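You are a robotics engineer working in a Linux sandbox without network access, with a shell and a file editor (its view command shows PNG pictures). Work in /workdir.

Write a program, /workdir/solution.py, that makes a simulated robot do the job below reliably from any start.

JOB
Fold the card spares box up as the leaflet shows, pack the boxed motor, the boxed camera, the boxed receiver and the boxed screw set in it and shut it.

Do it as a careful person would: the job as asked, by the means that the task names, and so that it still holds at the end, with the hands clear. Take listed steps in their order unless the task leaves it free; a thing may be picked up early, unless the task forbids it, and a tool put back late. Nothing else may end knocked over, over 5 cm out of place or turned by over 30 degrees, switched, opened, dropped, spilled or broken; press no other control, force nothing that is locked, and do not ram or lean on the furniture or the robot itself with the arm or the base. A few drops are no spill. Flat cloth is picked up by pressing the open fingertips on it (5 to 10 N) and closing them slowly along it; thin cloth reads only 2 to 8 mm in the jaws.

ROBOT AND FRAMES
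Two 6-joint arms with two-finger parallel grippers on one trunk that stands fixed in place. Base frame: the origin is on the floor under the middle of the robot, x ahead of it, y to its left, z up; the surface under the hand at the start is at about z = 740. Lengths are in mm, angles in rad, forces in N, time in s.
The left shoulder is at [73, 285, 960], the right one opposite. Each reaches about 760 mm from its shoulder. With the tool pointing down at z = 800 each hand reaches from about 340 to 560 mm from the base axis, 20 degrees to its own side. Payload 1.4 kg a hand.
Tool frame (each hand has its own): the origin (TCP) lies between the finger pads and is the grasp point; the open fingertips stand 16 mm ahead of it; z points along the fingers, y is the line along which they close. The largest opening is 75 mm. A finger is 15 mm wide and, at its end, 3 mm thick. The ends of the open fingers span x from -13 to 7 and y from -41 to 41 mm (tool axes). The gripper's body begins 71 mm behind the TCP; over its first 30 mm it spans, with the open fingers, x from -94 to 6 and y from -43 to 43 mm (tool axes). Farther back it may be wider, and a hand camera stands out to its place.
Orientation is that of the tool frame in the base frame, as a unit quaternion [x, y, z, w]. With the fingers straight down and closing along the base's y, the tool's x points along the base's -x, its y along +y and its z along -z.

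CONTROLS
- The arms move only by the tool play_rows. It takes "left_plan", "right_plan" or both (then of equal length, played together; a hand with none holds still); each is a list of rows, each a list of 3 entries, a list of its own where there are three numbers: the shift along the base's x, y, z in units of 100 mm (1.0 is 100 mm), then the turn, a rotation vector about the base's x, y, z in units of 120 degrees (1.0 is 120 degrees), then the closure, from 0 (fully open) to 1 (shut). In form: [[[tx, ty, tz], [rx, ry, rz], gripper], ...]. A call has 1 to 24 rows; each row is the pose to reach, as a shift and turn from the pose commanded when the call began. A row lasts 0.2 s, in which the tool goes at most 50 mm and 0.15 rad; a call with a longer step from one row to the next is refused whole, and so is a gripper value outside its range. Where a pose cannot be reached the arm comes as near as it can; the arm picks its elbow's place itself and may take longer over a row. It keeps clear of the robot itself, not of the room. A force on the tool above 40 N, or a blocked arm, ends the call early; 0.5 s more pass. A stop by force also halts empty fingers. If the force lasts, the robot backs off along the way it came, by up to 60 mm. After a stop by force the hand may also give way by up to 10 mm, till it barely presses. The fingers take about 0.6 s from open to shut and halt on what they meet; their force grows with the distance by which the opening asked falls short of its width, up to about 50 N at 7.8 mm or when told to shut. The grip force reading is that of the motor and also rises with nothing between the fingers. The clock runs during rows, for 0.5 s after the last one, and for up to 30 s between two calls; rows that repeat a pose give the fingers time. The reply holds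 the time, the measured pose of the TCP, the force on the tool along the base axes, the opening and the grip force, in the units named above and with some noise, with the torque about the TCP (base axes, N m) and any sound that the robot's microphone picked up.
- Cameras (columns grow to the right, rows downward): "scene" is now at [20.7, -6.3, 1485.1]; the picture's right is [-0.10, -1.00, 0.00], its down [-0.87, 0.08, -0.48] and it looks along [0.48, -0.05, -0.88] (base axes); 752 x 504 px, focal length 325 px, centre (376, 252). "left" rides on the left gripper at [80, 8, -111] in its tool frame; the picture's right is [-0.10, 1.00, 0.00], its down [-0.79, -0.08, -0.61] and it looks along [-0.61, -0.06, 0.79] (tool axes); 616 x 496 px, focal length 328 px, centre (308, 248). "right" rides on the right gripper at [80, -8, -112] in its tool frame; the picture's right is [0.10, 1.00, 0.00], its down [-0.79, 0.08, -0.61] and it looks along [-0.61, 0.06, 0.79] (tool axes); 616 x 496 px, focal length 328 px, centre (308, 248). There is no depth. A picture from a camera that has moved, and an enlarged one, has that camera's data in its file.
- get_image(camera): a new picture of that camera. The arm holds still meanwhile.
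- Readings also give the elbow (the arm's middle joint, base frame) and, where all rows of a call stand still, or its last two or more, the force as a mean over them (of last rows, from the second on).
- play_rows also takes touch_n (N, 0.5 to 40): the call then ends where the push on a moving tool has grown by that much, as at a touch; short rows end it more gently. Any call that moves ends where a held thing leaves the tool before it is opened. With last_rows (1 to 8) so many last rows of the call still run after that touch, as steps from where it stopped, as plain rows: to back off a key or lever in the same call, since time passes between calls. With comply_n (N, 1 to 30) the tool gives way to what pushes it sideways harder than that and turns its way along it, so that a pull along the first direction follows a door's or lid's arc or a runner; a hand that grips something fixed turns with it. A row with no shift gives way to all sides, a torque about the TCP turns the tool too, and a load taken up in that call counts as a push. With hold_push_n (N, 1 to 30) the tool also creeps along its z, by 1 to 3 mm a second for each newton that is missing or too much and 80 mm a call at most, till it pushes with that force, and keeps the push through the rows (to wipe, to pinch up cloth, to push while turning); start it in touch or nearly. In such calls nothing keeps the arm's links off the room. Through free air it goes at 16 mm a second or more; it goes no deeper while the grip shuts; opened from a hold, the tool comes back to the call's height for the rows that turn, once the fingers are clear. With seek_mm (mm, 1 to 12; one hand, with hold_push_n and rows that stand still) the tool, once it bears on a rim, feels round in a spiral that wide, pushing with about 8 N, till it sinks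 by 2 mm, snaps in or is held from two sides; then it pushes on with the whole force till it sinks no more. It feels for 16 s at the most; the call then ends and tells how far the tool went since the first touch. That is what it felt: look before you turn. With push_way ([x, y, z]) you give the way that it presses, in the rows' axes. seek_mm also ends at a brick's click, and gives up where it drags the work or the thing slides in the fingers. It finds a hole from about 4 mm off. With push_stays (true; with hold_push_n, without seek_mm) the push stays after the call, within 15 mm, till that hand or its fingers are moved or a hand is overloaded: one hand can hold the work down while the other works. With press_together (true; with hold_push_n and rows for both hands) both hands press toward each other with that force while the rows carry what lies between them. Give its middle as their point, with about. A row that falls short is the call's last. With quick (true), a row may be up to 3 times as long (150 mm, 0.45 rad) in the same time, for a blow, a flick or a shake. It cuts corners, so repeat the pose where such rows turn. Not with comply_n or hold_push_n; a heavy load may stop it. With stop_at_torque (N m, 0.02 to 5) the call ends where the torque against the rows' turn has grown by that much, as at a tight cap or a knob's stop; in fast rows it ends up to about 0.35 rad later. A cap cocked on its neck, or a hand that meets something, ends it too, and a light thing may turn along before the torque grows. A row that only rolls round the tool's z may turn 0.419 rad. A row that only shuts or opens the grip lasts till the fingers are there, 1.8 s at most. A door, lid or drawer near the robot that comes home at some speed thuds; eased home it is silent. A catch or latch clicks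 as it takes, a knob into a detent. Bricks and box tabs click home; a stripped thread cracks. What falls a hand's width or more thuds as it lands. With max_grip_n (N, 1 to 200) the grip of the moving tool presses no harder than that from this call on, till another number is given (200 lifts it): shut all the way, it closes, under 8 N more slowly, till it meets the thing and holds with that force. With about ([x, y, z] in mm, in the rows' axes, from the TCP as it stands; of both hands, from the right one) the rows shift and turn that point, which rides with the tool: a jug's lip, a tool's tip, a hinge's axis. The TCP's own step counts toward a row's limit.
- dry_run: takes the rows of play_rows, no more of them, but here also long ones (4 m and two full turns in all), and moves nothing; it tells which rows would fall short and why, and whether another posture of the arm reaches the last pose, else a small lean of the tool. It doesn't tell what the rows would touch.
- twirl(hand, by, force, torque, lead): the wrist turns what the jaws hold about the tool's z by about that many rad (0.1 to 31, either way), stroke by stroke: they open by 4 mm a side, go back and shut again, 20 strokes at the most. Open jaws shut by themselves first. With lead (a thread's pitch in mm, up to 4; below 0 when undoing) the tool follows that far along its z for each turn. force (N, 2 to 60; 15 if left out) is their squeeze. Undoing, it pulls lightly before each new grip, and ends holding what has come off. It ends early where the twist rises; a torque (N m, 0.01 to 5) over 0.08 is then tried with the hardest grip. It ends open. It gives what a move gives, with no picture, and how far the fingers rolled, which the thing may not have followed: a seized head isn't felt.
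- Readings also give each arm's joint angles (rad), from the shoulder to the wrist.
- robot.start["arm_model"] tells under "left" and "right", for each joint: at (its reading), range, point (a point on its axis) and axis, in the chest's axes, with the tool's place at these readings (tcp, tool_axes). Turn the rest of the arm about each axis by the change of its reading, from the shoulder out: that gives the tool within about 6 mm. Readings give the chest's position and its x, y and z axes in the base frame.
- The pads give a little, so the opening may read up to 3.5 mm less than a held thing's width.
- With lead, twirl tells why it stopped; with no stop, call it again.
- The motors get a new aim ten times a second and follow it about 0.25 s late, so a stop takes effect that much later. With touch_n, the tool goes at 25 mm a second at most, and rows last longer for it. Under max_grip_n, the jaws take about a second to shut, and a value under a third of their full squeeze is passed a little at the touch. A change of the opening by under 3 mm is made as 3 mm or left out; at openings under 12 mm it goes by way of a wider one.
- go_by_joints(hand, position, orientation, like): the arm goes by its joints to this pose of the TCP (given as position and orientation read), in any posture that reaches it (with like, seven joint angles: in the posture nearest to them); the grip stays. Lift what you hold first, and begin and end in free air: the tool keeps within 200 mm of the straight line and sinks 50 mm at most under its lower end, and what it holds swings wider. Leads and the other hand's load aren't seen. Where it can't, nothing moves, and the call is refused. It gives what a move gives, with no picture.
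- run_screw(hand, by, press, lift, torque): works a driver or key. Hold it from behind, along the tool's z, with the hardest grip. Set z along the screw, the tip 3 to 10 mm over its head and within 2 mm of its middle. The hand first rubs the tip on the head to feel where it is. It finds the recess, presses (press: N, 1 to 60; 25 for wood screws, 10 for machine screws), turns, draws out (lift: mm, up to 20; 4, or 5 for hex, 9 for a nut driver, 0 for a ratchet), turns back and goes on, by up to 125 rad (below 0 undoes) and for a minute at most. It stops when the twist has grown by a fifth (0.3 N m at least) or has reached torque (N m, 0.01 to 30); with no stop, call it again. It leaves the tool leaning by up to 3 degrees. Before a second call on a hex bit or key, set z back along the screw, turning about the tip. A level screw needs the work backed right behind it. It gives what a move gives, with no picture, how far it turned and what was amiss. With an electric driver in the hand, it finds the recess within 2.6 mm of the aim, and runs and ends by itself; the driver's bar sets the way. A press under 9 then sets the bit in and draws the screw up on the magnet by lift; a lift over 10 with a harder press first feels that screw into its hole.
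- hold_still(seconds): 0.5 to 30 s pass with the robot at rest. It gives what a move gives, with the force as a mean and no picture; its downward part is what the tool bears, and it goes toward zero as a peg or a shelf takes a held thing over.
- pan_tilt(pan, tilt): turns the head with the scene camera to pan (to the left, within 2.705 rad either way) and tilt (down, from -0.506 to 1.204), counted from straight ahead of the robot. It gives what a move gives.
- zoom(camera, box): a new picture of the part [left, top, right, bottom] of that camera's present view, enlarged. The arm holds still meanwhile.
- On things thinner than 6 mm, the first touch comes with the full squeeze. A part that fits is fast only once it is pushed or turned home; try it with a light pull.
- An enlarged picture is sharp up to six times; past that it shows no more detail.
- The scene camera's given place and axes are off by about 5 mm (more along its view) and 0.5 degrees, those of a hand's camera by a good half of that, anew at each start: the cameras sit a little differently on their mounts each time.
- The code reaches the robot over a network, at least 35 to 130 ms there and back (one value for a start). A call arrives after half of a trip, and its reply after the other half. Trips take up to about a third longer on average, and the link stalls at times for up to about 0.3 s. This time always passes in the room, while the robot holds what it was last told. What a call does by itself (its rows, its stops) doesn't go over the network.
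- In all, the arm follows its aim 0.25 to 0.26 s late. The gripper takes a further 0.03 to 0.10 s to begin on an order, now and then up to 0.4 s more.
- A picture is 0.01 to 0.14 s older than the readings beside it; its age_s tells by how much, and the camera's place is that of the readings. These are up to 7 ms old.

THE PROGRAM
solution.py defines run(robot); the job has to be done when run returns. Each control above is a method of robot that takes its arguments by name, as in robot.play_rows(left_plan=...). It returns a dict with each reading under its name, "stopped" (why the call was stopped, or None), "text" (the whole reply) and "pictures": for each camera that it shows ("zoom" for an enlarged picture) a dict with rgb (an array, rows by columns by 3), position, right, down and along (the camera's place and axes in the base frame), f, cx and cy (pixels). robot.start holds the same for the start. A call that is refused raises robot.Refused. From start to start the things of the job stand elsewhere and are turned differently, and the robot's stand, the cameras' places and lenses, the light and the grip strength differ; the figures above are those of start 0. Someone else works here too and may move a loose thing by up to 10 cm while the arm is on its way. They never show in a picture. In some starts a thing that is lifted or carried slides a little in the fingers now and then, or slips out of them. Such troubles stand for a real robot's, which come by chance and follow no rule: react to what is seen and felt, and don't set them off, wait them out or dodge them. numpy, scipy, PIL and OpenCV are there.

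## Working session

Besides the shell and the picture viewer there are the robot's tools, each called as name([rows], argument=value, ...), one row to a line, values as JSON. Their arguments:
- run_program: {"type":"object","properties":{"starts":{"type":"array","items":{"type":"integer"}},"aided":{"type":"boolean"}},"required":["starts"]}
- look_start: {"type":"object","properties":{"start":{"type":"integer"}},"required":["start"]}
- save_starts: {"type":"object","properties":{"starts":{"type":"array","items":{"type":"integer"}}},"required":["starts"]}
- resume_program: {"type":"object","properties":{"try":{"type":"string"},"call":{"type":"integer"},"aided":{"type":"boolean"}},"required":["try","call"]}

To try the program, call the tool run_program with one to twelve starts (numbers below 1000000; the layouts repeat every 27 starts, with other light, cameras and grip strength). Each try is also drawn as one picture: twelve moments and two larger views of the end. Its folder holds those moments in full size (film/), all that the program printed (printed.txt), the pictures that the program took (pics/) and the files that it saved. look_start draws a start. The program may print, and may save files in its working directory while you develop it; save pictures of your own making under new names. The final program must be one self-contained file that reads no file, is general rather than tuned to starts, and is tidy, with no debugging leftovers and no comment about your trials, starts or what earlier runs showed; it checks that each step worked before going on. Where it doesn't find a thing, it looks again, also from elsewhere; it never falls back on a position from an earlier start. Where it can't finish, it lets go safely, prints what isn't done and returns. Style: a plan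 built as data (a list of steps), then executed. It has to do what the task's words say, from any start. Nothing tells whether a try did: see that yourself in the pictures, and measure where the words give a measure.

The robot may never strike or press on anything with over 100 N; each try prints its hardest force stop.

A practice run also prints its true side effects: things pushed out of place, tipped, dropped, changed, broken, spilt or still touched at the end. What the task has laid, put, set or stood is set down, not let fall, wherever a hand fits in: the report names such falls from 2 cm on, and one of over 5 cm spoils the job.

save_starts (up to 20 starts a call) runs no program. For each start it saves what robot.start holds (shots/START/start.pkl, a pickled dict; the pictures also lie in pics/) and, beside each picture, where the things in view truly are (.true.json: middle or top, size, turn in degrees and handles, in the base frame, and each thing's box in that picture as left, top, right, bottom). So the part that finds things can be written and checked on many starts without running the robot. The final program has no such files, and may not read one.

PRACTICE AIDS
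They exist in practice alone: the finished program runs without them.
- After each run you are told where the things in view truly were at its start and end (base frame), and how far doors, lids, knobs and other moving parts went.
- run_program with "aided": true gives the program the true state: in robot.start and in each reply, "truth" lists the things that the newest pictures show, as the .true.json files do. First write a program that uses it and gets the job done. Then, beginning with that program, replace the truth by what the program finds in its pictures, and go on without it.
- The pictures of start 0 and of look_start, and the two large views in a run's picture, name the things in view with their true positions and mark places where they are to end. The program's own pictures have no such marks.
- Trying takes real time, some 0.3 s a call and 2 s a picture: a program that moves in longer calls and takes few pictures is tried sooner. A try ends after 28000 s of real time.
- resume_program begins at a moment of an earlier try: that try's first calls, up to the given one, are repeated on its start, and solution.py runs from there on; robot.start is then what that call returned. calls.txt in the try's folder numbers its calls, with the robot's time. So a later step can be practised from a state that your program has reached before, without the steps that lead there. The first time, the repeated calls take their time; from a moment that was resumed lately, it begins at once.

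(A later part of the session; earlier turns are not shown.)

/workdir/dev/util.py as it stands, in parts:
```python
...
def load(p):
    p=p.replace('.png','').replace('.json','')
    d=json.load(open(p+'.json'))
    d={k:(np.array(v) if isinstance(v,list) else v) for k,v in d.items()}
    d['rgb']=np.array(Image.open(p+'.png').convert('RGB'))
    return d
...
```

```bash
cd /workdir; cat src/50_fold.py; cat dev/x.py dev/dbg.py
```

```text
# ---------------------------------------------------------------- basic moves

SAFE_HEIGHT = TABLE + 120
FINGER_EDGE = 6.0


def contact(point, R, offset, opening, push=NO_PUSH):
    """The pose that brings the spot at offset (tool axes, from between the fingertips) to point."""
    return point - R @ np.array(offset, float), R, opening, np.array(push, float)


def lifted(pose, height):
    return pose[0] + height * Z, pose[1], pose[2]


def drawn_back(pose, distance):
    return pose[0] - distance * pose[1][:, 2], pose[1], pose[2]


def pushing(pose, push):
    return pose[0], pose[1], pose[2], np.array(push, float)


def standing(arm, point, side=None, lean=0.0, camera=None):
    """Fingers down, the hand leaning by lean degrees toward side, and toward its shoulder as far as the reach asks.

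    The camera faces the shoulder, or as nearly the given way as the wrist allows.
    """
    home = (arm.base - point) * vec(1, 1, 0)
    slope = np.tan(rad(lean)) * unit(home if side is None else side)
    slope = slope + unit(home) * max(0.0, np.tan(rad(np.clip((norm(home) - 400) / 5.5, 0, 45))) - slope @ unit(home))
    turn = 0.0 if camera is None else np.arctan2(np.cross(home, camera)[2], home @ camera)
    return frame(-Z - slope, rz(np.clip(turn, -rad(98), rad(98))) @ home)


def approach(rig, goals, height=SAFE_HEIGHT):
    """Go up, across, and down to poses in free air."""
    rig.move({hand: [lifted(rig.goal(hand), max(0.0, height - rig.goal(hand)[0][2]))] for hand in goals}, 120)
    rig.travel({hand: lifted(pose, max(0.0, height - pose[0][2])) for hand, pose in goals.items()})
    rig.travel(goals)


def press_down(rig, poses, force):
    approach(rig, {hand: lifted(pose, 20) for hand, pose in poses.items()})
    rig.move({hand: [pose] + [pushing(pose, -share * force * Z) for share in np.linspace(0.15, 1, 7)]
              for hand, pose in poses.items()}, 30)


def let_up(rig, hands, height=30.0):
    poses = {hand: rig.goal(hand) for hand in hands}
    rig.move({hand: [pose[:3], lifted(pose, height)] for hand, pose in poses.items()}, 50)


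def hold_pose(box, hand, u, v, lean=22.0, turn=0.0):
    """Both open fingertips on the card, one behind the other, the hand leaning to its own side."""
    s = SIDE[hand]
    R = box.R @ rz(s * rad(turn)) @ rx(-s * rad(lean)) @ frame(-Z, s * Y)
    return contact(box.at(u, v, CARD), R, (FINGER_EDGE, 0, 0), FULL_OPENING)


def turned_about(pose, pivot, turn):
    return pivot + expm(turn) @ (pose[0] - pivot), expm(turn) @ pose[1], *pose[2:]


# ---------------------------------------------------------------- folding

def slide_blank(work, middle, heading):
    rig, box = work.rig, work.box

    def poses(t):
        there = box.moved(box.middle + t * (middle - box.middle), box.heading + t * (heading - box.heading))
        points = {hand: there.at(40, 112 * SIDE[hand], CARD) for hand in HANDS}
        return {hand: contact(p, standing(rig.arm[hand], p, lean=12), (FINGER_EDGE, 0, 0), 3.0) for hand, p in points.items()}

    press_down(rig, poses(0), 8)
    rig.move({hand: [pushing(poses(t)[hand], 3.5 * unit(poses(t + 0.01)[hand][0] - poses(t)[hand][0]) - 8 * Z)
                     for t in np.linspace(0, 1, 8)] for hand in HANDS}, 50)
    let_up(rig, HANDS)
    park(rig)
    work.box = box.moved(middle, heading)


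def prise_sides(work):
    """Get the left fingers under the left side, then bend both sides far enough that they stay off the table."""
    rig, box = work.rig, work.box
    first, second = (FINGER_EDGE, -39, 0), (FINGER_EDGE, 39, 0)

    def fingers(point, offset, lean, yaw=0, roll=0, push=(0, 0, 0)):
        R = box.R @ rz(rad(yaw)) @ ry(rad(roll)) @ rx(-rad(lean)) @ frame(-Z, -Y)
        return contact(box.at(*point), R, offset, FULL_OPENING, box.R @ vec(*push))

    press_down(rig, {"right": hold_pose(box, "right", 35, -115, 25)}, 24)
    approach(rig, {"left": fingers((60, 150, 15), first, -10, -8)})
    push = (0, -6, 0)
    rig.move({"left": [
        fingers((60, 149, 0), first, -10, -8),
        fingers((60, 149, 0), first, -10, -8, 0, (0, 0, -2)),
        fingers((60, 142, 0), first, -10, -8, 0, (0, -2, -2)),
        fingers((60, 142, 0), first, -10, -8, 0, (0, -6, -2)),
        fingers((60, 142, 21), first, -10, -8, 0, push),
        fingers((60, 142, 21), first, -10, -8, -12, push),
        fingers((60, 142, 21), first, -10, 0, -12, push),
        fingers((-18, 142, 5), second, -10, 5, -12, push),
        fingers((-18, 141, 22), (FINGER_EDGE, 39, -17), 0, 5, 0, (0, -4, 0)),
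        fingers((-18, 141, 22), (FINGER_EDGE, 39, -17), 35, 0, 0, (0, -3, 0))]}, 20)

    def arc(angle, force):
        a = rad(angle)
        point = (60, -96.5 + 238.6 * np.cos(a), 238.6 * np.sin(a))
        return fingers(point, (FINGER_EDGE, -39, -min(30, 2 * angle + 8)), np.interp(angle, (30, 68), (35, 15)),
                       -0.25 * (angle - 6), 0, (0, -force * np.sin(a) - 0.5, force * np.cos(a)))

    rig.move({"left": [arc(a, min(1.4, a / 15)) for a in (6, 12, 20, 30, 40, 50, 60, 68)]}, 80, rest=2)
    rig.move({"left": [arc(a, max(0, a - 35) / 25) for a in (60, 50, 42, 30, 18)]}, 80)
    rig.move({"left": [drawn_back(rig.goal("left"), 60)]})

    def raised(tilt, slope, radius, opening):
        a, b = rad(tilt), rad(slope)
        tip = box.at(20, -96.5 + 193 * np.cos(a) + radius * np.cos(b), HINGE_LEVEL + 193 * np.sin(a) + radius * np.sin(b))
        return tip, box.folded("left side", slope).pinch("left side", 0, 0, -28, -1)[1], opening

    rig.travel({"left": raised(15, 32, 75, 60.0)})
    rig.move({"left": [raised(15, 32, 20, 60.0)]}, 60)
    rig.move({"left": [raised(15, 32, 20, 0.0)]}, rest=4)
    let_up(rig, ["right"], 60)
    park(rig, ["right"])
    rig.move({"left": [raised(tilt, slope, 20, 0.0) for tilt, slope in ((15, 38), (8, 45), (0, 55))]}, 60)
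    work.see("laid", False)


def swing(work, hand, panel, grip, angles, down=3.0):
    """Turn a pinched panel about its crease through these angles."""
    steps = np.concatenate([np.linspace(a, b, 2 + int(abs(b - a) / 10)) for a, b in zip(angles, angles[1:])])
    work.rig.move({hand: [(*work.box.folded(panel, a).pinch(panel, *grip), 0.0, -down * Z) for a in steps]}, 60, rest=2)


def take_hold(work, hand, panel, grip, angle, opening=30.0):
    rig = work.rig
    pose = (*work.box.folded(panel, angle).pinch(panel, *grip), opening)
    approach(rig, {hand: drawn_back(pose, 45)})
    rig.move({hand: [pose]}, 50)
    rig.move({hand: [(*pose[:2], 0.0)]}, rest=4)


def scoop(work, hand, panel, grip, width, slope=40.0):
    """Pinch a panel that stands only a little off the table: the lower finger goes under, then the upper one shuts."""
    rig, box = work.rig, work.box
    along, _, skew, side = grip
    edge = box.pinch(panel, along, width, skew, side)[0] - 2.5 * Z
    _, out, _, normal = box.folded(panel, slope).crease(panel)
    R = box.folded(panel, slope).pinch(panel, *grip)[1]
    depth = min(width - grip[1], (edge[2] - TABLE - 3) / out[2])
    lower, away = edge - depth * out, unit(out * vec(1, 1, 0))

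    def jaws(back, opening):
        return lower + back * away + opening / 2 * normal, R, opening

    approach(rig, {hand: jaws(depth + 14, 34.0)})
    rig.move({hand: [jaws(0, 34.0), jaws(0, 11.0)]}, 25, rest=3)
    grip = (along, width - depth, skew, side)
    rig.move({hand: [(*box.folded(panel, slope).pinch(panel, *grip), 0.0)]}, 20, rest=3)
    return grip


def let_go(work, hand, opening=30.0, distance=50.0):
    rig = work.rig
    pose = (*rig.goal(hand)[:2], opening)
    rig.move({hand: [rig.goal(hand)[:3], pose]}, rest=2)
    rig.move({hand: [drawn_back(pose, distance), lifted(drawn_back(pose, distance), 45)]}, 80)


def crease_hard(work, hand, panel, grip, start, end=147):
    """Card springs back by nearly half, so bend it far over, twice."""
    for angles in ((start, end), (end, 100, end)):
        swing(work, hand, panel, grip, angles)
        work.rig.robot.hold_still(seconds=10)
    swing(work, hand, panel, grip, (end, 85), 1.0)
    let_go(work, hand, 36.0)
    work.box = work.box.folded(panel, 83)


def leading_spot(R, normal, depth, opening=0.0):
    """The spot of the fingers, up to depth from their tips, that meets a face first which they push along normal."""
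    corners = np.array([(x, y * (opening / 2 + 3 + 0.12 * z), -z) for z in (0, depth) for x in (6, -6 - 0.93 * z)
                        for y in (-1, 1)], float)
    lead = corners @ R.T @ normal
    weight = np.exp((lead - lead.max()) / 2.5)
    spot = weight @ corners / weight.sum()
    return spot + R.T @ normal * (lead.max() - spot @ R.T @ normal)


def fold_ear(work, hand, end):
    rig, box, s = work.rig, work.box, SIDE[hand]
    panel, ahead = "%s %s ear" % (hand, end), 1.0 if end == "back" else -1.0
    spot = box.at(-35 * ahead, -50 * s, CARD)
    holder = standing(rig.arm[OTHER[hand]], spot, box.R @ (-s * Y), 20)
    press_down(rig, {OTHER[hand]: contact(spot, holder, (0, 0, 0), 0.0)}, 18)
    facing = 1.0 if panel == "left front ear" else -1.0

    def pose(angle, force, gap=0.0):
        middle, out, axis, normal = box.folded(panel, angle).crease(panel)
        camera = facing * box.folded(panel, min(angle, 100)).crease(panel)[1]
        side = -box.folded(panel, min(angle, 120)).crease(panel)[3] * vec(1, 1, 0) if facing > 0 else box.R @ vec(0.15, s, 0)
        R = standing(rig.arm[hand], middle + 40 * out, side, 25, camera)
        height = np.interp(angle, (0, 50, 100), (9, 14, 28))
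        spot = leading_spot(R, normal, 45 - height)
        tip = middle + np.interp(angle, (60, 110), (44, 38)) * out - (CARD / 2 + gap) * normal - R @ spot
        return tip + axis * (TABLE + height - tip[2]) / axis[2], R, 0.0, force * normal

    start = min(box.folds[panel], 60)
    approach(rig, {hand: pose(start, 0, 10)[:3]})
    rig.move({hand: [pose(a, 0.8 + a / 150) for a in np.linspace(start, 50, 5)]}, 40)
    rig.move({hand: [pose(a, 0.8 + a / 150) for a in np.linspace(50, 145, 9)]}, 60, rest=3)
    work.see(panel, False)
    rig.move({hand: [pose(a, f, gap) for a, f, gap in ((120, 1.5, 0), (95, 0.5, 0), (70, 0, 6))]}, 80)
    let_up(rig, HANDS, 60)
    work.box = work.box.folded(panel, 72)


def rolled(box, front, top, inner):
    return box.folded("front wall", front).folded("wall top", top).folded("inner wall", inner)


def raise_front(work):
    """Tip the box by its right side, put a finger under the front flap, and push the flap up and over."""
    rig, box = work.rig, work.box
    grip, angle = (15, 26, 10, 1), box.folds["right side"]

    def pin(folds, spot, depth, lean, push):
        R = box.R @ rx(-rad(lean)) @ frame(-Z, -Y)
        point = rolled(box, *folds).at(*spot, 0, "inner wall")
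        edge = (FINGER_EDGE * np.cos(rad(min(sum(folds), 90))), (3 + 0.12 * depth) * min(1, sum(folds) / 45), -depth)
        return contact(point, R, edge * vec(1, np.sign(R[:, 1] @ box.R[:, 0]), 1), 0.0, box.R @ vec(*push))

    take_hold(work, "right", "right side", grip, angle)
    held = rig.goal("right")
    rig.move({"right": [turned_about(held, box.at(270, 0, 0), box.R[:, 1] * rad(8))]}, 40)
    under = pin((11, 4, 4), (-155, 92.5), 14, 38, (0, 0, 0))
    approach(rig, {"left": (under[0] + box.R @ vec(0, 35, 8), *under[1:])})
    rig.move({"left": [under]}, 40)
    work.see("under", False)
    rig.move({"right": [turned_about(held, box.at(270, 0, 0), box.R[:, 1] * rad(1))]}, 30)
    let_go(work, "right")
    work.see("rests", False)
    hold = hold_pose(box, "right", 10, -25, 27, 10)
    approach(rig, {"right": lifted(hold, 30)})
    rig.move({"right": [lifted(hold, 12)] + [pushing(hold, -20 * share * Z) for share in np.linspace(0, 1, 8)],
              "left": [under] + [pushing(under, box.R @ vec(0, -4, 2) * share) for share in np.linspace(0.3, 1, 8)]}, 30)
    work.see("held", False)
    rig.move({"left": [pin((20, 8, 8), (-155, 92.5), 18, 38, (1.5, -4, 5)),
                       pin((35, 10, 10), (-158, 92.5), 24, 38, (3.5, -3, 4))]}, 40)
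    work.see("35", False)
    rig.move({"left": [pin((50, 10, 10), (-162, 92.5), 26, 38, (5, -1.5, 2.5)),
                       pin((70, 10, 10), (-162, 72), 0, 35, (5.5, 0, 0))]}, 40)
    work.see("70", False)
    rig.move({"left": [pin((88, 15, 15), (-162, 70), 0, 30, (8, 0, -3)),
                       pin((90, 30, 30), (-162, 70), 0, 25, (7, 0, -9))]}, 40, rest=3)
    work.see("over", False)
    rig.move({"left": [pin((75, 35, 35), (-162, 70), 0, 25, (3, 0, -5)), pin((45, 20, 20), (-162, 70), 0, 25, (0, 0, 0)),
                       pin((30, 20, 20), (-175, 80), 0, 25, (0, 0, 0))]}, 60)
    let_up(rig, HANDS, 60)
    work.box = rolled(box, 45, 20, 20)


def straighten_sides(work):
    """Push both sides upright from outside."""
    rig, box = work.rig, work.box

    def finger(hand, angle, force):
        s, panel = SIDE[hand], hand + " side"
        point = box.folded(panel, angle).at(-10, 130 * s, 0, panel)
        R = standing(rig.arm[hand], point, box.R @ (s * Y), 30)
        normal = box.folded(panel, angle).crease(panel)[3]
        return contact(point, R, leading_spot(R, normal, 10), 0.0, force * normal)

    approach(rig, {hand: finger(hand, 55, 0)[:3] for hand in HANDS})
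    rig.move({hand: [finger(hand, 80, 1), finger(hand, 95, 3)] for hand in HANDS}, 25, rest=12)
    work.see("upright", False)
    rig.move({hand: [finger(hand, 62, 0)] for hand in HANDS}, 30)
    let_up(rig, HANDS, 60)
    work.box = box.folded("left side", 85).folded("right side", 85)


def bend_front(work):
    """Push the flap upright and on over the ears, so that the wall top's creases give."""
    rig, box = work.rig, work.box

    def finger(folds, push, gap=0.0):
        R = box.R @ ry(-rad(3)) @ rx(-rad(12)) @ frame(-Z, -Y)
        far = np.sign(R[:, 1] @ box.R[:, 0])
        if sum(folds) < 85:
            point, spot = rolled(box, *folds).at(-172.4, 25, 0, "inner wall"), (0, far * (5.5 + gap), -22)
        else:
            point, spot = rolled(box, *folds).at(-151, 25, -gap, "inner wall"), (0, far * 3, 0)
        return contact(point, R, spot, 0.0, box.R @ vec(push[0], 0, push[1]))

    start = (box.folds["front wall"], box.folds["wall top"], box.folds["inner wall"])
    press_down(rig, {"right": hold_pose(box, "right", 45, -50, 30, 5)}, 20)
    approach(rig, {"left": finger(start, (0, 0), 10)[:3]})
    rig.move({"left": [finger(start, (0, 0)), finger((70, 2, 2), (2, -0.5)), finger((88, 4, 3), (5, -2)),
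                       finger((90, 12, 8), (11, -5))]}, 40, rest=2)
    work.see("110", False)
    rig.move({"left": [finger((90, 25, 10), (13, -9)), finger((90, 50, 12), (8, -14))]}, 30, rest=2)
    work.see("150", False)
    rig.move({"left": [finger((90, 75, 14), (1, -16)), finger((90, 90, 20), (-3, -17))]}, 30, rest=4)
    work.see("200", False)
    rig.move({"left": [finger((88, 75, 12), (0, -8)), finger((75, 55, 8), (1, -2)), finger((45, 40, 5), (0, 0), 5)]}, 50)
    rig.move({"left": [lifted(rig.goal("left"), 40)]})
    work.box = rolled(box, 48, 45, 8)
    work.see("free")
    work.mark("bent")


def roll_front(work):
    """Push the inner wall over with one finger, then squeeze it against the front wall till the tabs click."""
    rig, box = work.rig, work.box

    def finger(folds, radius, opening, lean, push, gap=0.0):
        R = box.R @ ry(-rad(lean)) @ rx(-rad(5)) @ frame(-Z, -Y)
        far = np.sign(R[:, 1] @ box.R[:, 0])
        spot = (0, far * (opening / 2 + np.interp(sum(folds), (170, 190), (3, 0))), 0)
        point = rolled(box, *folds).at(-128.6 - radius, 15, -gap, "inner wall")
        return contact(point, R, spot, opening, box.R @ vec(push[0], 0, push[1]))

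    front, top, inner = (box.folds[panel] for panel in ("front wall", "wall top", "inner wall"))
    approach(rig, {"left": finger((front, top, inner), 29, 0, 0, (0, 0), 10)[:3]})
    rig.move({"left": [finger((front, top, inner), 29, 0, 0, (0, 0)), finger((65, top + 10, inner + 3), 29, 0, 0, (2, -2.5)),
                       finger((88, 50, 10), 29, 20, 6, (2, -6))]}, 30, rest=2)
    work.see("150", False)
    rig.move({"left": [finger((90, 80, 15), 28, 46, 14, (0, -8))]}, 30, rest=2)
    work.see("185", False)
    rig.move({"left": [finger((90, 88, 45), 27, 36, 18, (0, -6))]}, 30, rest=2)
    work.see("225", False)
    rig.move({"left": [finger((90, 90, 68), 29, 23, 11, (0, -9))]}, 20, rest=2)
    work.see("250", False)
    rig.move({"left": [finger((90, 90, 80), 31, 16, 5, (0, -14))]}, 20, rest=2)
    work.see("260", False)
    rig.move({"left": [finger((90, 90, 90), 34, 9, 0, (0, -20))]}, 20, rest=3)
    work.see("270", False)
    rig.move({"left": [finger((90, 90, 90), 34, 9, -8, (0, -20))[:2] + (3.0, -20 * Z)]}, 20, rest=3)
    work.see("squeezed", False)
    work.mark("squeezed")
    let_go(work, "left", 60)
    park(rig, ["left"])
    let_up(rig, ["right"], 60)
    work.box = rolled(box, 90, 90, 90)
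SMOKE = False
class Work:
    """dev stand-in: state from truth"""
    def __init__(s, rig, st):
        s.rig = rig; s.box = Box(st['middle'], st['angle'], st.get('folds')); s.off = st.get('off'); s.hands = HANDS
        if s.off is None: s.off = st['middle'] - vec(364, 94)
    def mark(s, tag): mark(s.rig, tag, middle=s.box.middle, angle=s.box.heading, folds=s.box.folds, off=s.off)
    def loc(s, h):
        p, R = s.rig.arm[h].pose(); b = s.box; z = b.R.T @ R[:, 2]
        return '%s %s l%.0f,%.0f o%.1f g%.0f F%s' % (h[0].upper(), b.R.T @ (p - b.at(0, 0, 0)), deg(np.arctan2(-z[0], -z[2])), deg(np.arctan2(-z[1], -z[2])), s.rig.arm[h].width, s.rig.arm[h].__dict__.get('grip', 0), np.round(b.R.T @ s.rig.arm[h].force).astype(int))
    def see(s, tag='', update=True, u=(-100, 250), h=130):
        c = s.rig.overview([s.box.at(a, v, w) for a in u for v in (-125, 125) for w in (0, h)])
        T = SPY.T
        if SMOKE: return c
        if update and T.get('card spares box', {}).get('n') == SPY.n:
            b = T['card spares box']; folds = dict(s.box.folds)
            for k, t in T.items():
                if 'now' in t and t['n'] == SPY.n: folds[k.replace('lid wing', 'wing').replace('lid flap', 'tuck').replace('lid tuck', 'tuck')] = t['now']
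            hd = rad(b['yaw'] + 90); pitch = deg(np.arcsin(np.clip((b['centre'][2] - 741.3) / 78, -1, 1))); pitch = max(pitch, 0) if b['tilt'] else 0
            s.box = Box(vec(*b['centre'][:2]) + s.off + 78 * (1 - np.cos(rad(pitch))) * vec(np.cos(hd), np.sin(hd)), hd, folds, pitch)
        dbg(); SPY.show(tag); _OUT[-1] += ' | ' + ' '.join(s.loc(h) for h in s.hands if s.rig.arm[h].pose()[0][2] < 960)
        return c
    def expect(s, **folds):
        s.box = Box(s.box.middle, s.box.heading, {**s.box.folds, **{k.replace('_', ' '): v for k, v in folds.items()}})
    def peek(s, panel):
        m, out, axis, n = s.box.crease(panel)
        s.rig.overview([m + 20 * out + d for d in (20 * X, -20 * X)])
        for k, t in SPY.T.items():
            if not SMOKE and t['n'] == SPY.n and 'now' in t and ('wing' in k or 'flap' in k or k in ('lid', 'back wall')):
                dbg('   ', k, t['now']); s.box = s.box.folded(k.replace('lid wing', 'wing').replace('lid flap', 'tuck').replace('lid tuck', 'tuck'), t['now'])
    def find_part(s, name):
        s.rig.overview([vec(337, -191, 744) + d for d in (70 * X, -70 * X)])
        t = SPY.T.get(name) or dict(centre=[337, -191], yaw=-90)
        return vec(*(vec(*t['centre'][:2]) + s.off), 744), rad(t['yaw'] + 90)
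# ---- dev only
import pickle, base64, zlib, time, traceback
np.set_printoptions(suppress=True, precision=1, linewidth=200)
_OUT = []; ONLY = []
def dbg(*a):
    _OUT.append(' '.join('%.2f' % x if isinstance(x, float) else str(x) for x in a))
class Spy:
    """wraps robot: logs calls, keeps truth"""
    def __init__(s, robot, n0=0):
        s._r = robot; s.start = robot.start; s.Refused = robot.Refused; s.n = n0; s.log = []; s.T = {}; s.cams = []; s.states = {}
        s._truth(robot.start)
    def _truth(s, r):
        t = r.get('truth') or []
        for a in (t['things'] if isinstance(t, dict) else t): s.T[a['name'].replace('card spares box ', '')] = dict(a, n=s.n)
    def __getattr__(s, name):
        f = getattr(s._r, name)
        def call(**kw):
            r = f(**kw); s.n += 1; s._truth(r)
            extra = [l for l in r['text'].split('\n') if l and not l.startswith(('t:', 'left_', 'right_', 'chest', 'head', 'left joints', 'right joints', 'stops so far'))]
            if extra and name not in ('get_image', 'zoom'): dbg('  #', s.n, ' | '.join(extra)[:260])
            s.log.append(dict({k: v for k, v in r.items() if k not in ('pictures', 'text')}, n=s.n, name=name))
            return r
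        return call
    def show(s, tag=''):
        b = s.T.get('card spares box')
        if not b: return
        ab = {'inner wall': 'in', 'wall top': 'top', 'front wall': 'F', 'back wall': 'B', 'left side': 'L', 'right side': 'R', 'lid': 'lid'}
        dbg(s.n, tag, '| box', '%d,%d,%d %d %d' % (*b['centre'], b['yaw'], b['tilt']), '' if b['n'] == s.n else '(old)', ' '.join(('%s=%.1f' if ONLY else '%s=%.0f') % (ab.get(k) or ''.join(w[0] for w in k.split()), t['now']) for k, t in sorted(s.T.items()) if 'now' in t and t['n'] == s.n and abs(t['now']) > .5 and (not ONLY or any(o in k for o in ONLY))))
def _wrap(name):
    f = getattr(Rig, name)
    def g(self, *a, **k):
        c = f(self, *a, **k)
        SPY.cams.append(dict(n=SPY.n, p=c.p, R=c.R, f=c.f, centre=c.centre, T=dict(SPY.T), kind=a[0] if name == 'look' else 'scene', q={h: self.arm[h].q for h in HANDS}, width={h: self.arm[h].width for h in HANDS}, error={h: self.arm[h].error for h in HANDS}, goal={h: self.arm[h].goal for h in HANDS}, force={h: self.arm[h].force for h in HANDS}))
        return c
    setattr(Rig, name, g)
_wrap('look'); _wrap('overview')
def mark(rig, tag, **extra):
    SPY.states[tag] = dict(n=SPY.n, arms={h: pickle.loads(pickle.dumps(rig.arm[h].__dict__)) for h in HANDS}, scene=(rig.scene.p, rig.scene.R, rig.scene.f, rig.scene.centre), extra=pickle.loads(pickle.dumps(extra)))
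    dbg('MARK', tag, 'call', SPY.n)
def begin(robot):
    global SPY
    if STATE is None:
        SPY = Spy(robot); return Rig(SPY), None
    st = pickle.loads(zlib.decompress(base64.b64decode(STATE)))
    SPY = Spy(robot, st['n']); rig = Rig.__new__(Rig); rig.robot = SPY; rig.heard = []; rig.arm = {}
    for h in HANDS:
        rig.arm[h] = Arm.__new__(Arm); rig.arm[h].__dict__.update(dict(dict(strained=st['arms'][h]['goal'], push=NO_PUSH, astray=True), **st['arms'][h]))
    rig.scene = Camera(np.zeros((504, 752, 3), np.uint8), *st['scene'])
    return rig, st['extra']
def run(robot):
    rig, st = begin(robot)
    try: experiment(rig, st)
    except Exception: dbg(traceback.format_exc()); print('EXC')
    pickle.dump(dict(log=SPY.log, cams=SPY.cams, states=SPY.states), open('log.pkl', 'wb'))
    open('out.txt', 'w').write('\n'.join(l for l in _OUT if l) + '\n')
```

```bash
cd /workdir; dev/o; python3 dev/m.py last 5 320 zoom
```

```text
== 040_start1
367 under tuck | box 331,174,752 -74 8  B=21.5 llw=87.9 rlw=90.1 | L [268.2  19.  138.6] l0,56 o46.1 g2 F[3 1 2] R [-78.2 -23.4  21.5] l-8,-38 o8.7 g59 F[0 2 6]
370 taken | box 332,174,753 -74 8  llw=87.9 lid=2.2 lf=66.2 rlw=90.1 | L [266.3  16.  116. ] l5,56 o2.0 g59 F[ 6 -2  1] R [-76.7 -24.   21.7] l-8,-38 o8.7 g59 F[1 2 3]
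372 90 | box 324,177,752 -72 8  B=8.5 llw=87.9 lid=3.3 lf=104.2 rlw=90.1 | L [281.6  23.7 172.6] l-47,65 o2.2 g59 F[-2  0  2] R [-82.6 -21.6  21.4] l-7,-39 o8.7 g60 F[-1  2  5]
375 far | box 346,174,759 -73 12  B=2.5 llw=77.0 lid=7.5 lf=143.1 rlw=90.1 | L [230.3  19.6 106.2] l-76,80 o2.0 g59 F[-2  0  1] R [-65.1 -25.1  23.5] l-12,-38 o8.7 g59 F[2 0 1]
384 tuck | box 359,68,741 -90 0  B=7.8 llw=76.9 | 
    back wall 7.80
    left lid wing 76.90
MARK open call 385
392 gripped | box 359,68,741 -90 0  B=7.8 rlw=90.1 | R [  21.2 -214.7   11.3] l-3,-25 o33.2 g13 F[ 0 -1  4]
395 placed | box 359,68,741 -90 0  B=7.8 lid=5.5 | R [30.8 39.  11.5] l-1,-25 o33.2 g12 F[0 0 1]
404 gripped | box 359,68,741 -90 0  B=7.8 rlw=90.1 | R [ -72.1 -209.1   12.4] l-2,-25 o43.2 g11 F[-1 -1  3]
407 placed | box 359,68,741 -90 0  B=7.8 llw=76.9 lid=5.5 rlw=90.1 | R [-25.2  37.9  12.2] l-0,-25 o43.2 g10 F[1 0 1]
416 gripped | box 359,68,741 -90 0  B=7.8 rlw=90.1 | R [  20.9 -303.5   11.7] l0,-26 o33.7 g8 F[ 2 -1  4]
  # 417 stopped in row 7 (right hand): the held thing left the tool; the commanded pose is now the measured one
420 placed | box 350,134,741 -80 0  B=5.9 lid=4.5 rlw=90.1 | R [ 35.5 -38.2  10.9] l-1,-25 o0.0 g8 F[-2 -4  3]
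429 gripped | box 343,139,741 -83 0  llw=76.9 | R [ -74.  -302.4    9.3] l2,-24 o37.1 g14 F[ 0 -1  4]
432 placed | box 348,166,741 -83 0  B=5.7 rlw=90.1 | R [-29.  -36.4   7.9] l1,-25 o37.2 g8 F[-1  0  4]
436 packed | box 348,166,741 -83 0  B=5.7 llw=76.9 | 
MARK packed call 436
[ 2. 18.] [('boxed motor', [321.0, 194.0, 758.0], -83.0), ('boxed screw set', [392.0, -236.0, 755.0], -87.0), ('boxed camera', [332.0, 35.0, 754.0], -92.0), ('boxed receiver', [376.0, 205.0, 753.0], -83.0)]
  # 446 stopped in row 1 (left hand): the arm was blocked (hand on something outside); the commanded pose is now the measured one
  # 447 the left forearm leant on something, up to 8 N
450 115 | box 344,170,742 -82 0  B=3.3 llw=81.0 | L [ 24.6  23.2 135. ] l23,41 o0.0 g46 F[-4  0  0] R [-76.6 -23.   19.4] l2,-37 o8.5 g59 F[-1  0 -1]
453 free | box 344,170,741 -82 0  B=3.3 llw=81.0 | L [ 24.8  23.  135. ] l23,41 o0.0 g46 F[-4 -1  0] R [-66.6 -59.4 110.7] l-1,-38 o29.6 g0 F[ 0  1 -3]
456 total 135 | box 344,170,741 -82 0  B=3.3 llw=81.0 lid=4.9 | L [-11.1  22.9 121.9] l14,35 o0.0 g45 F[ 2  1 -1] R [-117.6 -121.   139. ] l-19,-35 o0.0 g46 F[2 2 0]
458 total 158 | box 344,170,741 -82 0  B=3.3 llw=81.0 lid=4.9 | L [-39.2  23.2  84.7] l8,31 o0.0 g46 F[3 1 0] R [-117.8 -121.6  139. ] l-19,-34 o0.0 g46 F[3 2 0]
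MARK low call 458
461 tucked | box 344,170,741 -82 0  B=3.3 lid=4.9 rlw=90.1 | L [-52.5  24.3  73.7] l12,31 o0.0 g45 F[1 1 2] R [-42.  -52.5  85.8] l-23,-35 o0.0 g45 F[-3 -2  1]
463 in | box 344,170,741 -82 0  B=3.3 lid=4.9 rlw=90.1 | L [-64.5  26.2  54. ] l13,30 o0.0 g45 F[0 2 2] R [-45.8 -51.9  61.7] l-24,-35 o0.0 g45 F[0 1 2]
466 home | box 344,170,742 -82 0  B=3.3 llw=81.0 lid=4.9 | L [-59.1  31.   31.2] l10,29 o0.0 g45 F[-1 -2 25] R [-81.3 -75.1  78.3] l-17,-34 o0.0 g45 F[ 3  3 -2]
469 shut | box 345,171,741 -82 0  B=3.3 llw=81.0 | 
471 shut | box 345,171,741 -82 0  B=3.3 llw=81.0 | 
MARK shut call 471
/workdir/runs/040_start1 29 (1600, 1284)
```

View /workdir/pics/m.png

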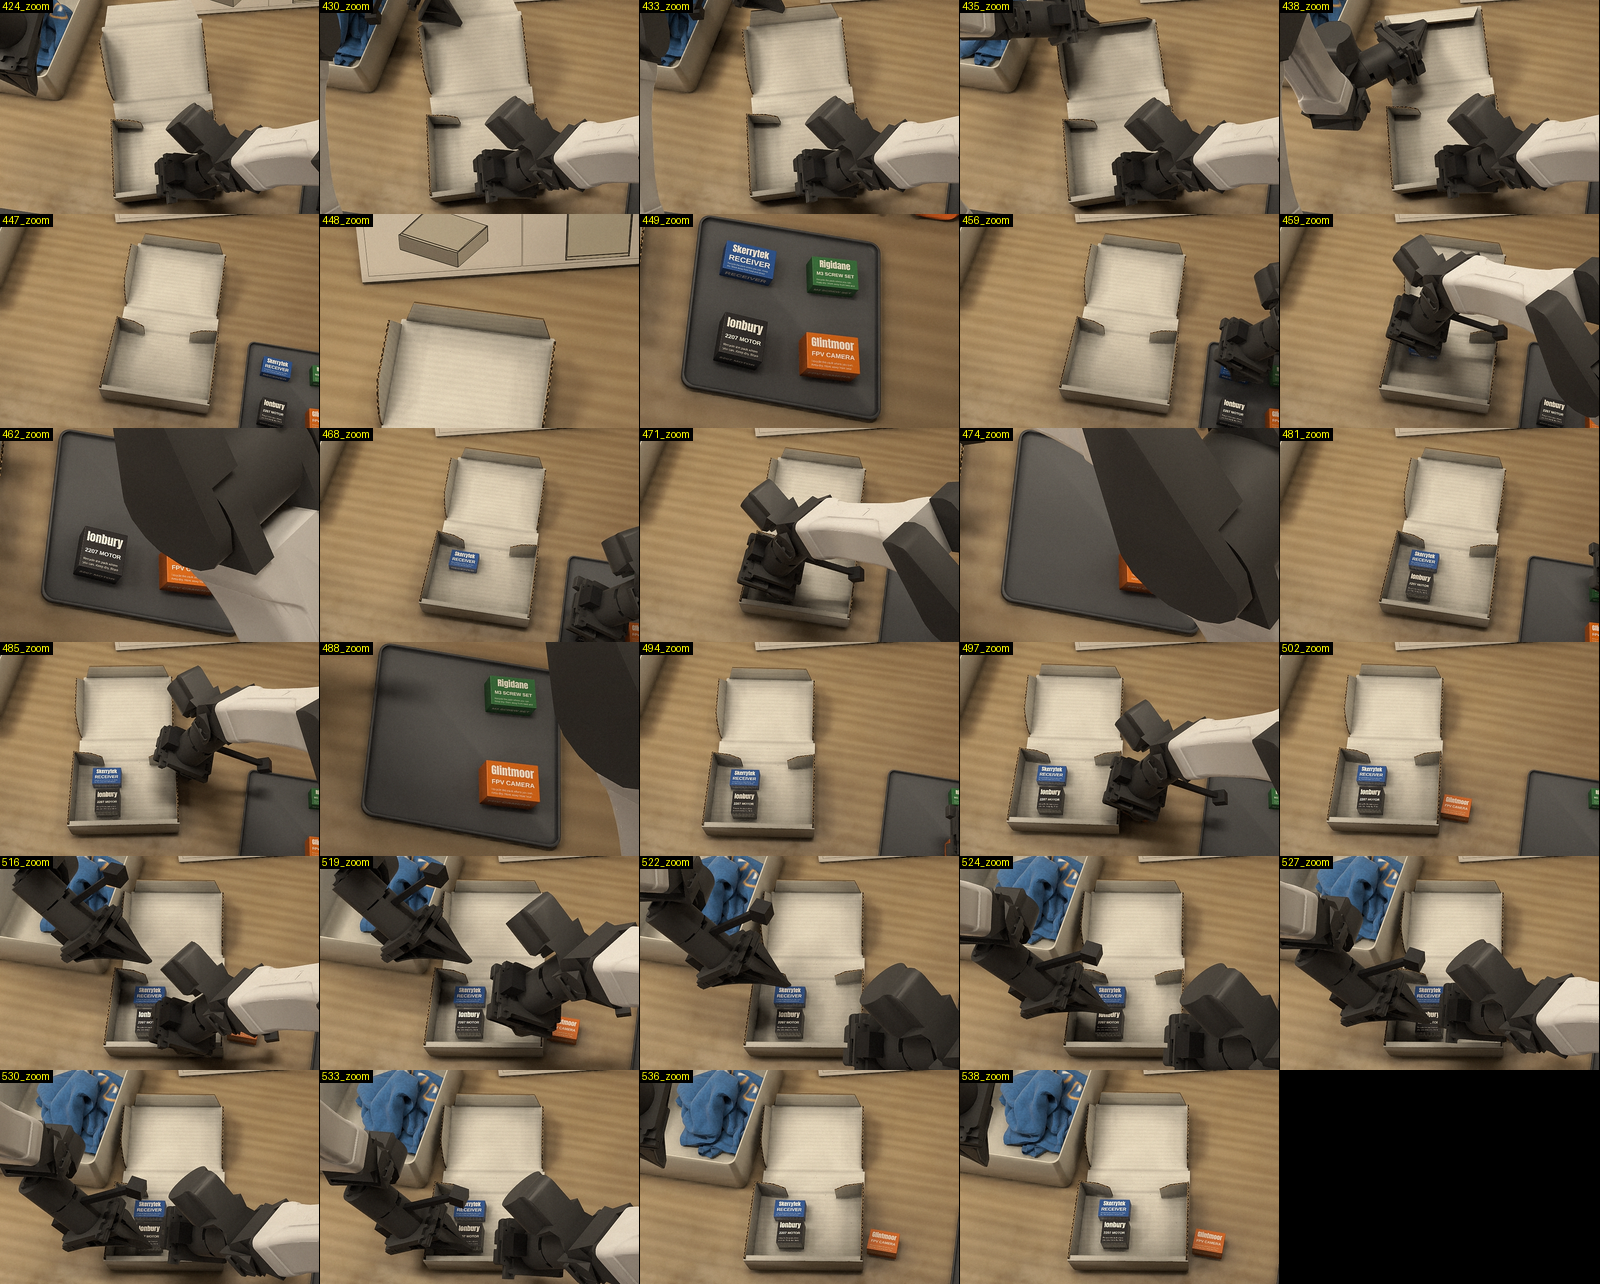

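```bash
cd /workdir
cat dev/off.py dev/smoke.py dev/go dev/b.sh; python3 - <<'EOF'
import json,glob
names={}
for s in range(27):
    for f in glob.glob(f'shots/{s}/pics/*.true.json')+glob.glob(f'shots/{s}/*.true.json'):
        d=json.load(open(f)); d=d['things'] if isinstance(d,dict) else d
        for t in d:
            if not t['name'].startswith(('card','boxed')): names.setdefault(t['name'],[]).append((s,t.get('centre'),t.get('size'),t.get('yaw')))
for k,v in names.items(): print(k,len(v),v[:3])
import pickle
for r in sorted(glob.glob('runs/*/log.pkl')):
    try: L=pickle.load(open(r,'rb'))
    except Exception as e: continue
    if not isinstance(L,dict) or not L.get('cams'): continue
    for k,t in L['cams'][-1].get('T',{}).items():
        if 'tub' in k or 'leaf' in k or 'cloth' in k or 'shirt' in k: print(r,k,t)
EOF
```

```text
"""offline helpers"""
import glob, numpy as np
np.set_printoptions(suppress=True, precision=1, linewidth=200)
src=''.join(open(f).read() for f in sorted(glob.glob('/workdir/src/*.py')))
def dbg(*a): pass
exec(src)
def sl(h,tip,R):
    q=inverse(h,tip-R@TCP_TO_TIP,R); m=np.minimum(q-JOINT_LOW,JOINT_HIGH-q); return deg(m.min()), int(m.argmin())
import sys as _s, types as _t
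_m=_t.ModuleType('solution'); _m.__dict__.update(globals()); _s.modules['solution']=_m; S=_m
_src=open('/workdir/dev/smoke.py').read(); exec(_src[_src.index('def spheres'):_src.index('class Fake')])
def ik(h,pose):
    p=pose[0]-pose[1]@TCP_TO_TIP; q=inverse(h,p,pose[1]); s=deg(slack(q))
    return q,(s if norm(chain(h,q)[0]-p)<1 else -10-norm(chain(h,q)[0]-p)/3)
def margins(poses):
    """poses: {hand: pose} -> (slack deg, hands mm, plate mm, table mm)"""
    B={};s=99;pl=99;tb=99
    for h,p in poses.items():
        q,m=ik(h,p); s=min(s,m); c=B[h]=spheres(h,q,p[2] if len(p)>2 else 0)
        pl=min(pl,(np.hypot(np.maximum(c[:,0]-147,0),np.maximum(c[:,2]-893,0))-c[:,3]).min()); tb=min(tb,(c[30:,2]-c[30:,3]).min()-740)
    d=199
    if len(B)==2:
        a,b=B['left'],B['right']; d=(np.linalg.norm(a[:,None,:3]-b[None,:,:3],axis=2)-a[:,None,3]-b[None,:,3]).min()
    return np.array([s,d,pl,tb])
def worst(L): return np.min([margins(p) for p in L],0)
def merit(m): return min(m[0],(m[1]-15)*.7,m[2]*.8,m[3])
"""kinematic smoke test of solution.py: exceptions, joint limits, hand-hand / plate clearances"""
import sys, os, pickle, json, numpy as np
sys.path.insert(0, '/workdir'); os.chdir('/tmp')
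import solution as S
def spheres(h, q, o):
    p, R, pts, _ = S.chain(h, q); L = []
    for z in (0, 15, 30, 45, 60, 72, 85):
        for x in np.linspace(max(-94, -6 - .93 * z), 6, 2 + z // 15):
            for k in (-1, 1): L.append((x, k * min(45, o / 2 + 3 + .12 * z + .0016 * z * z), -z, 0))
    L += [(x, y, z, 0) for x in (-94, -68, -42, -16, 10) for y in (-45, -22, 0, 22, 45) for z in (-87, -110)]
    L += [(-44, 0, z, 29) for z in (-125, -150)] + [(80, 8 * S.SIDE[h], -127, 17), (20, 0, -135, 6), (50, 0, -131, 6)]
    L = np.array(L, float); W = np.c_[p + (L[:, :3] + [0, 0, 16]) @ R.T, L[:, 3]]
    return np.r_[W, [[*pts[4], 42], [*pts[3], 45]] + [[*(pts[3] + t * (pts[2] - pts[3])), 38] for t in (.25, .5, .75, 1)]]
class Fake:
    class Refused(Exception): pass
    def __init__(s):
        s.start = pickle.load(open('/workdir/shots/1/start.pkl', 'rb')); s.n = 0; s.rows = 0; s.warn = {}
        st = pickle.loads(S.zlib.decompress(S.base64.b64decode(S.STATE))) if S.STATE else None
        s.aim = {h: st['arms'][h]['aim'] if st else S.Arm(h, s.start).aim for h in S.HANDS}; s.w = {h: 0. for h in S.HANDS}; s.n = st['n'] if st else 0
        s.q = {h: S.inverse(h, *s.aim[h]) for h in S.HANDS}; s.goals = {h: [] for h in S.HANDS}
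    def reply(s):
        r = dict(stopped=None, text='', pictures={}, t=0.)
        for h in S.HANDS:
            q = s.q[h]; r.update({h + '_joint angles': np.insert(q, 2, 0), h + '_position': S.chain(h, q)[0], h + '_width': max(2, s.w[h]), h + '_force': [0, 0, 0], h + '_torque': [0, 0, 0], h + '_finger_force': 0})
        return r
    def note(s, key, value, info=''):
        f = sys._getframe(); names = []
        while f:
            if f.f_code.co_filename.endswith('solution.py') and f.f_code.co_name not in ('call', 'send', 'move', 'travel', 'run'): names.append(f.f_code.co_name)
            f = f.f_back
        key = (key, '<'.join(names[:3]))
        if key not in s.warn or value < s.warn[key][0]: s.warn[key] = (value, s.n, info)
    def check(s, q, tag):
        B = {h: spheres(h, q[h], s.w[h]) for h in S.HANDS}; a, b = B['left'], B['right']
        D = np.linalg.norm(a[:, None, :3] - b[None, :, :3], axis=2) - a[:, None, 3] - b[None, :, 3]; d = D.min()
        nm = lambda i: ['fa4', 'fa3', 'fa2', 'fa1', 'pitchlink', 'wrist', 'stalk', 'stalk', 'cam', 'cyl', 'cyl'][len(a) - 1 - i] if len(a) - 1 - i < 11 else 'body' if len(a) - 1 - i < 61 else 'finger'
        if d < 25: s.note('hands' + tag, d, '/'.join(map(nm, np.unravel_index(D.argmin(), D.shape))))
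        for h in S.HANDS:
            c = B[h]; d = (np.hypot(np.maximum(c[:, 0] - 147, 0), np.maximum(c[:, 2] - 893, 0)) - c[:, 3]).min()
            if d < 20: s.note('plate ' + h + tag, d)
            d = (c[30:, 2] - c[30:, 3]).min() - 740
            if d < 10 and not tag: s.note('table ' + h, d)
    def send(s, rows):
        for i in range(len(next(iter(rows.values())))):
            for h in rows:
                q = s.q[h] = rows[h][i][0]; s.w[h] = rows[h][i][1]; m = np.minimum(q - S.JOINT_LOW, S.JOINT_HIGH - q)
                if m.min() < .06: s.note('limit %s j%d' % (h, m.argmin()), S.deg(m.min()), np.round(S.chain(h, q)[0]))
            s.check(s.q, '')
    def play_rows(s, **k):
        n = max(len(k.get(h + '_plan', [])) for h in S.HANDS); s.rows += n; start = dict(s.aim)
        for i in range(n):
            for h in S.HANDS:
                if h + '_plan' in k:
                    t, r, _ = k[h + '_plan'][i]; s.aim[h] = (start[h][0] + 100 * np.array(t), S.expm(np.array(r) * S.rad(120)) @ start[h][1])
            s.check({h: S.inverse(h, *s.aim[h]) for h in S.HANDS}, ' aim')
        s.n += 1; return s.reply()
    def hold_still(s, **k): s.n += 1; return s.reply()
    def get_image(s, camera): s.n += 1; return dict(text='', pictures={camera: s.start['pictures'][camera]})
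    def zoom(s, camera, box): s.n += 1; return dict(text='', pictures={'zoom': s.start['pictures'][camera]})
f = Fake(); send = S.Rig.send
def spy(rig, rows, **o): f.send(rows); return send(rig, rows, **o)
S.Rig.send = spy; S.SMOKE = [float(a) for a in sys.argv[1:]] or True
S.run(f)
for (k, where), (v, n, info) in f.warn.items(): print('%s %.0f call %d %s %s' % (k, v, n, where, info))
t = open('/tmp/out.txt').read()
print('\n'.join([l[:150] for l in t[t.index('Traceback'):].split('\n') if l.strip() and l.strip()[0] not in '~^'][-9:]) if 'Traceback' in t else 'smoke ok', f.n, 'calls', f.rows, 'rows')
#!/bin/bash
# go EXP [RUN TAG]: build with Ex helper and smoke test
cd /workdir; cat dev/x.py $1 > /tmp/e.py; dev/b.sh /tmp/e.py $2 $3 && python3 dev/smoke.py
#!/bin/bash
# b.sh EXP.py [RUN TAG]
cd /workdir
{ cat src/*.py dev/dbg.py
if [ -n "$2" ]; then python3 -c "
import pickle,zlib,base64,glob,sys
r=sorted(glob.glob('runs/$2*'))[-1]
s=pickle.load(open(r+'/log.pkl','rb'))['states']['$3']
print('STATE = %r'%base64.b64encode(zlib.compress(pickle.dumps(s))).decode()); print('resume',r[5:],s['n'],file=sys.stderr)"
else echo "STATE = None"; fi
cat $1; } > solution.py
python3 -c "import solution"
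order tray 81 [(0, [392.0, -228.0, 745.0], [200.0, 200.0, 10.0], -80.0), (0, [392.0, -228.0, 745.0], [200.0, 200.0, 10.0], -80.0), (0, [392.0, -228.0, 745.0], [200.0, 200.0, 10.0], -80.0)]
landing pad 21 [(2, [657.0, -313.0, 764.0], None, None), (2, [657.0, -313.0, 764.0], None, None), (2, [657.0, -313.0, 764.0], None, None)]
runs/040_start1/log.pkl blue club t-shirt {'name': 'blue club t-shirt', 'centre': [592.0, 404.0, 824.0], 'corners': [[495.0, 463.0, 848.0], [506.0, 358.0, 756.0], [689.0, 380.0, 772.0], [688.0, 469.0, 857.0]], 'top_z': 899.0, 'own_corners': [[614.0, 485.0, 872.0], [610.0, 432.0, 817.0], [492.0, 430.0, 812.0], [690.0, 434.0, 823.0]], 'lies_open': 0.15, 'neck': [524.0, 370.0, 752.0], 'n': 447}
```

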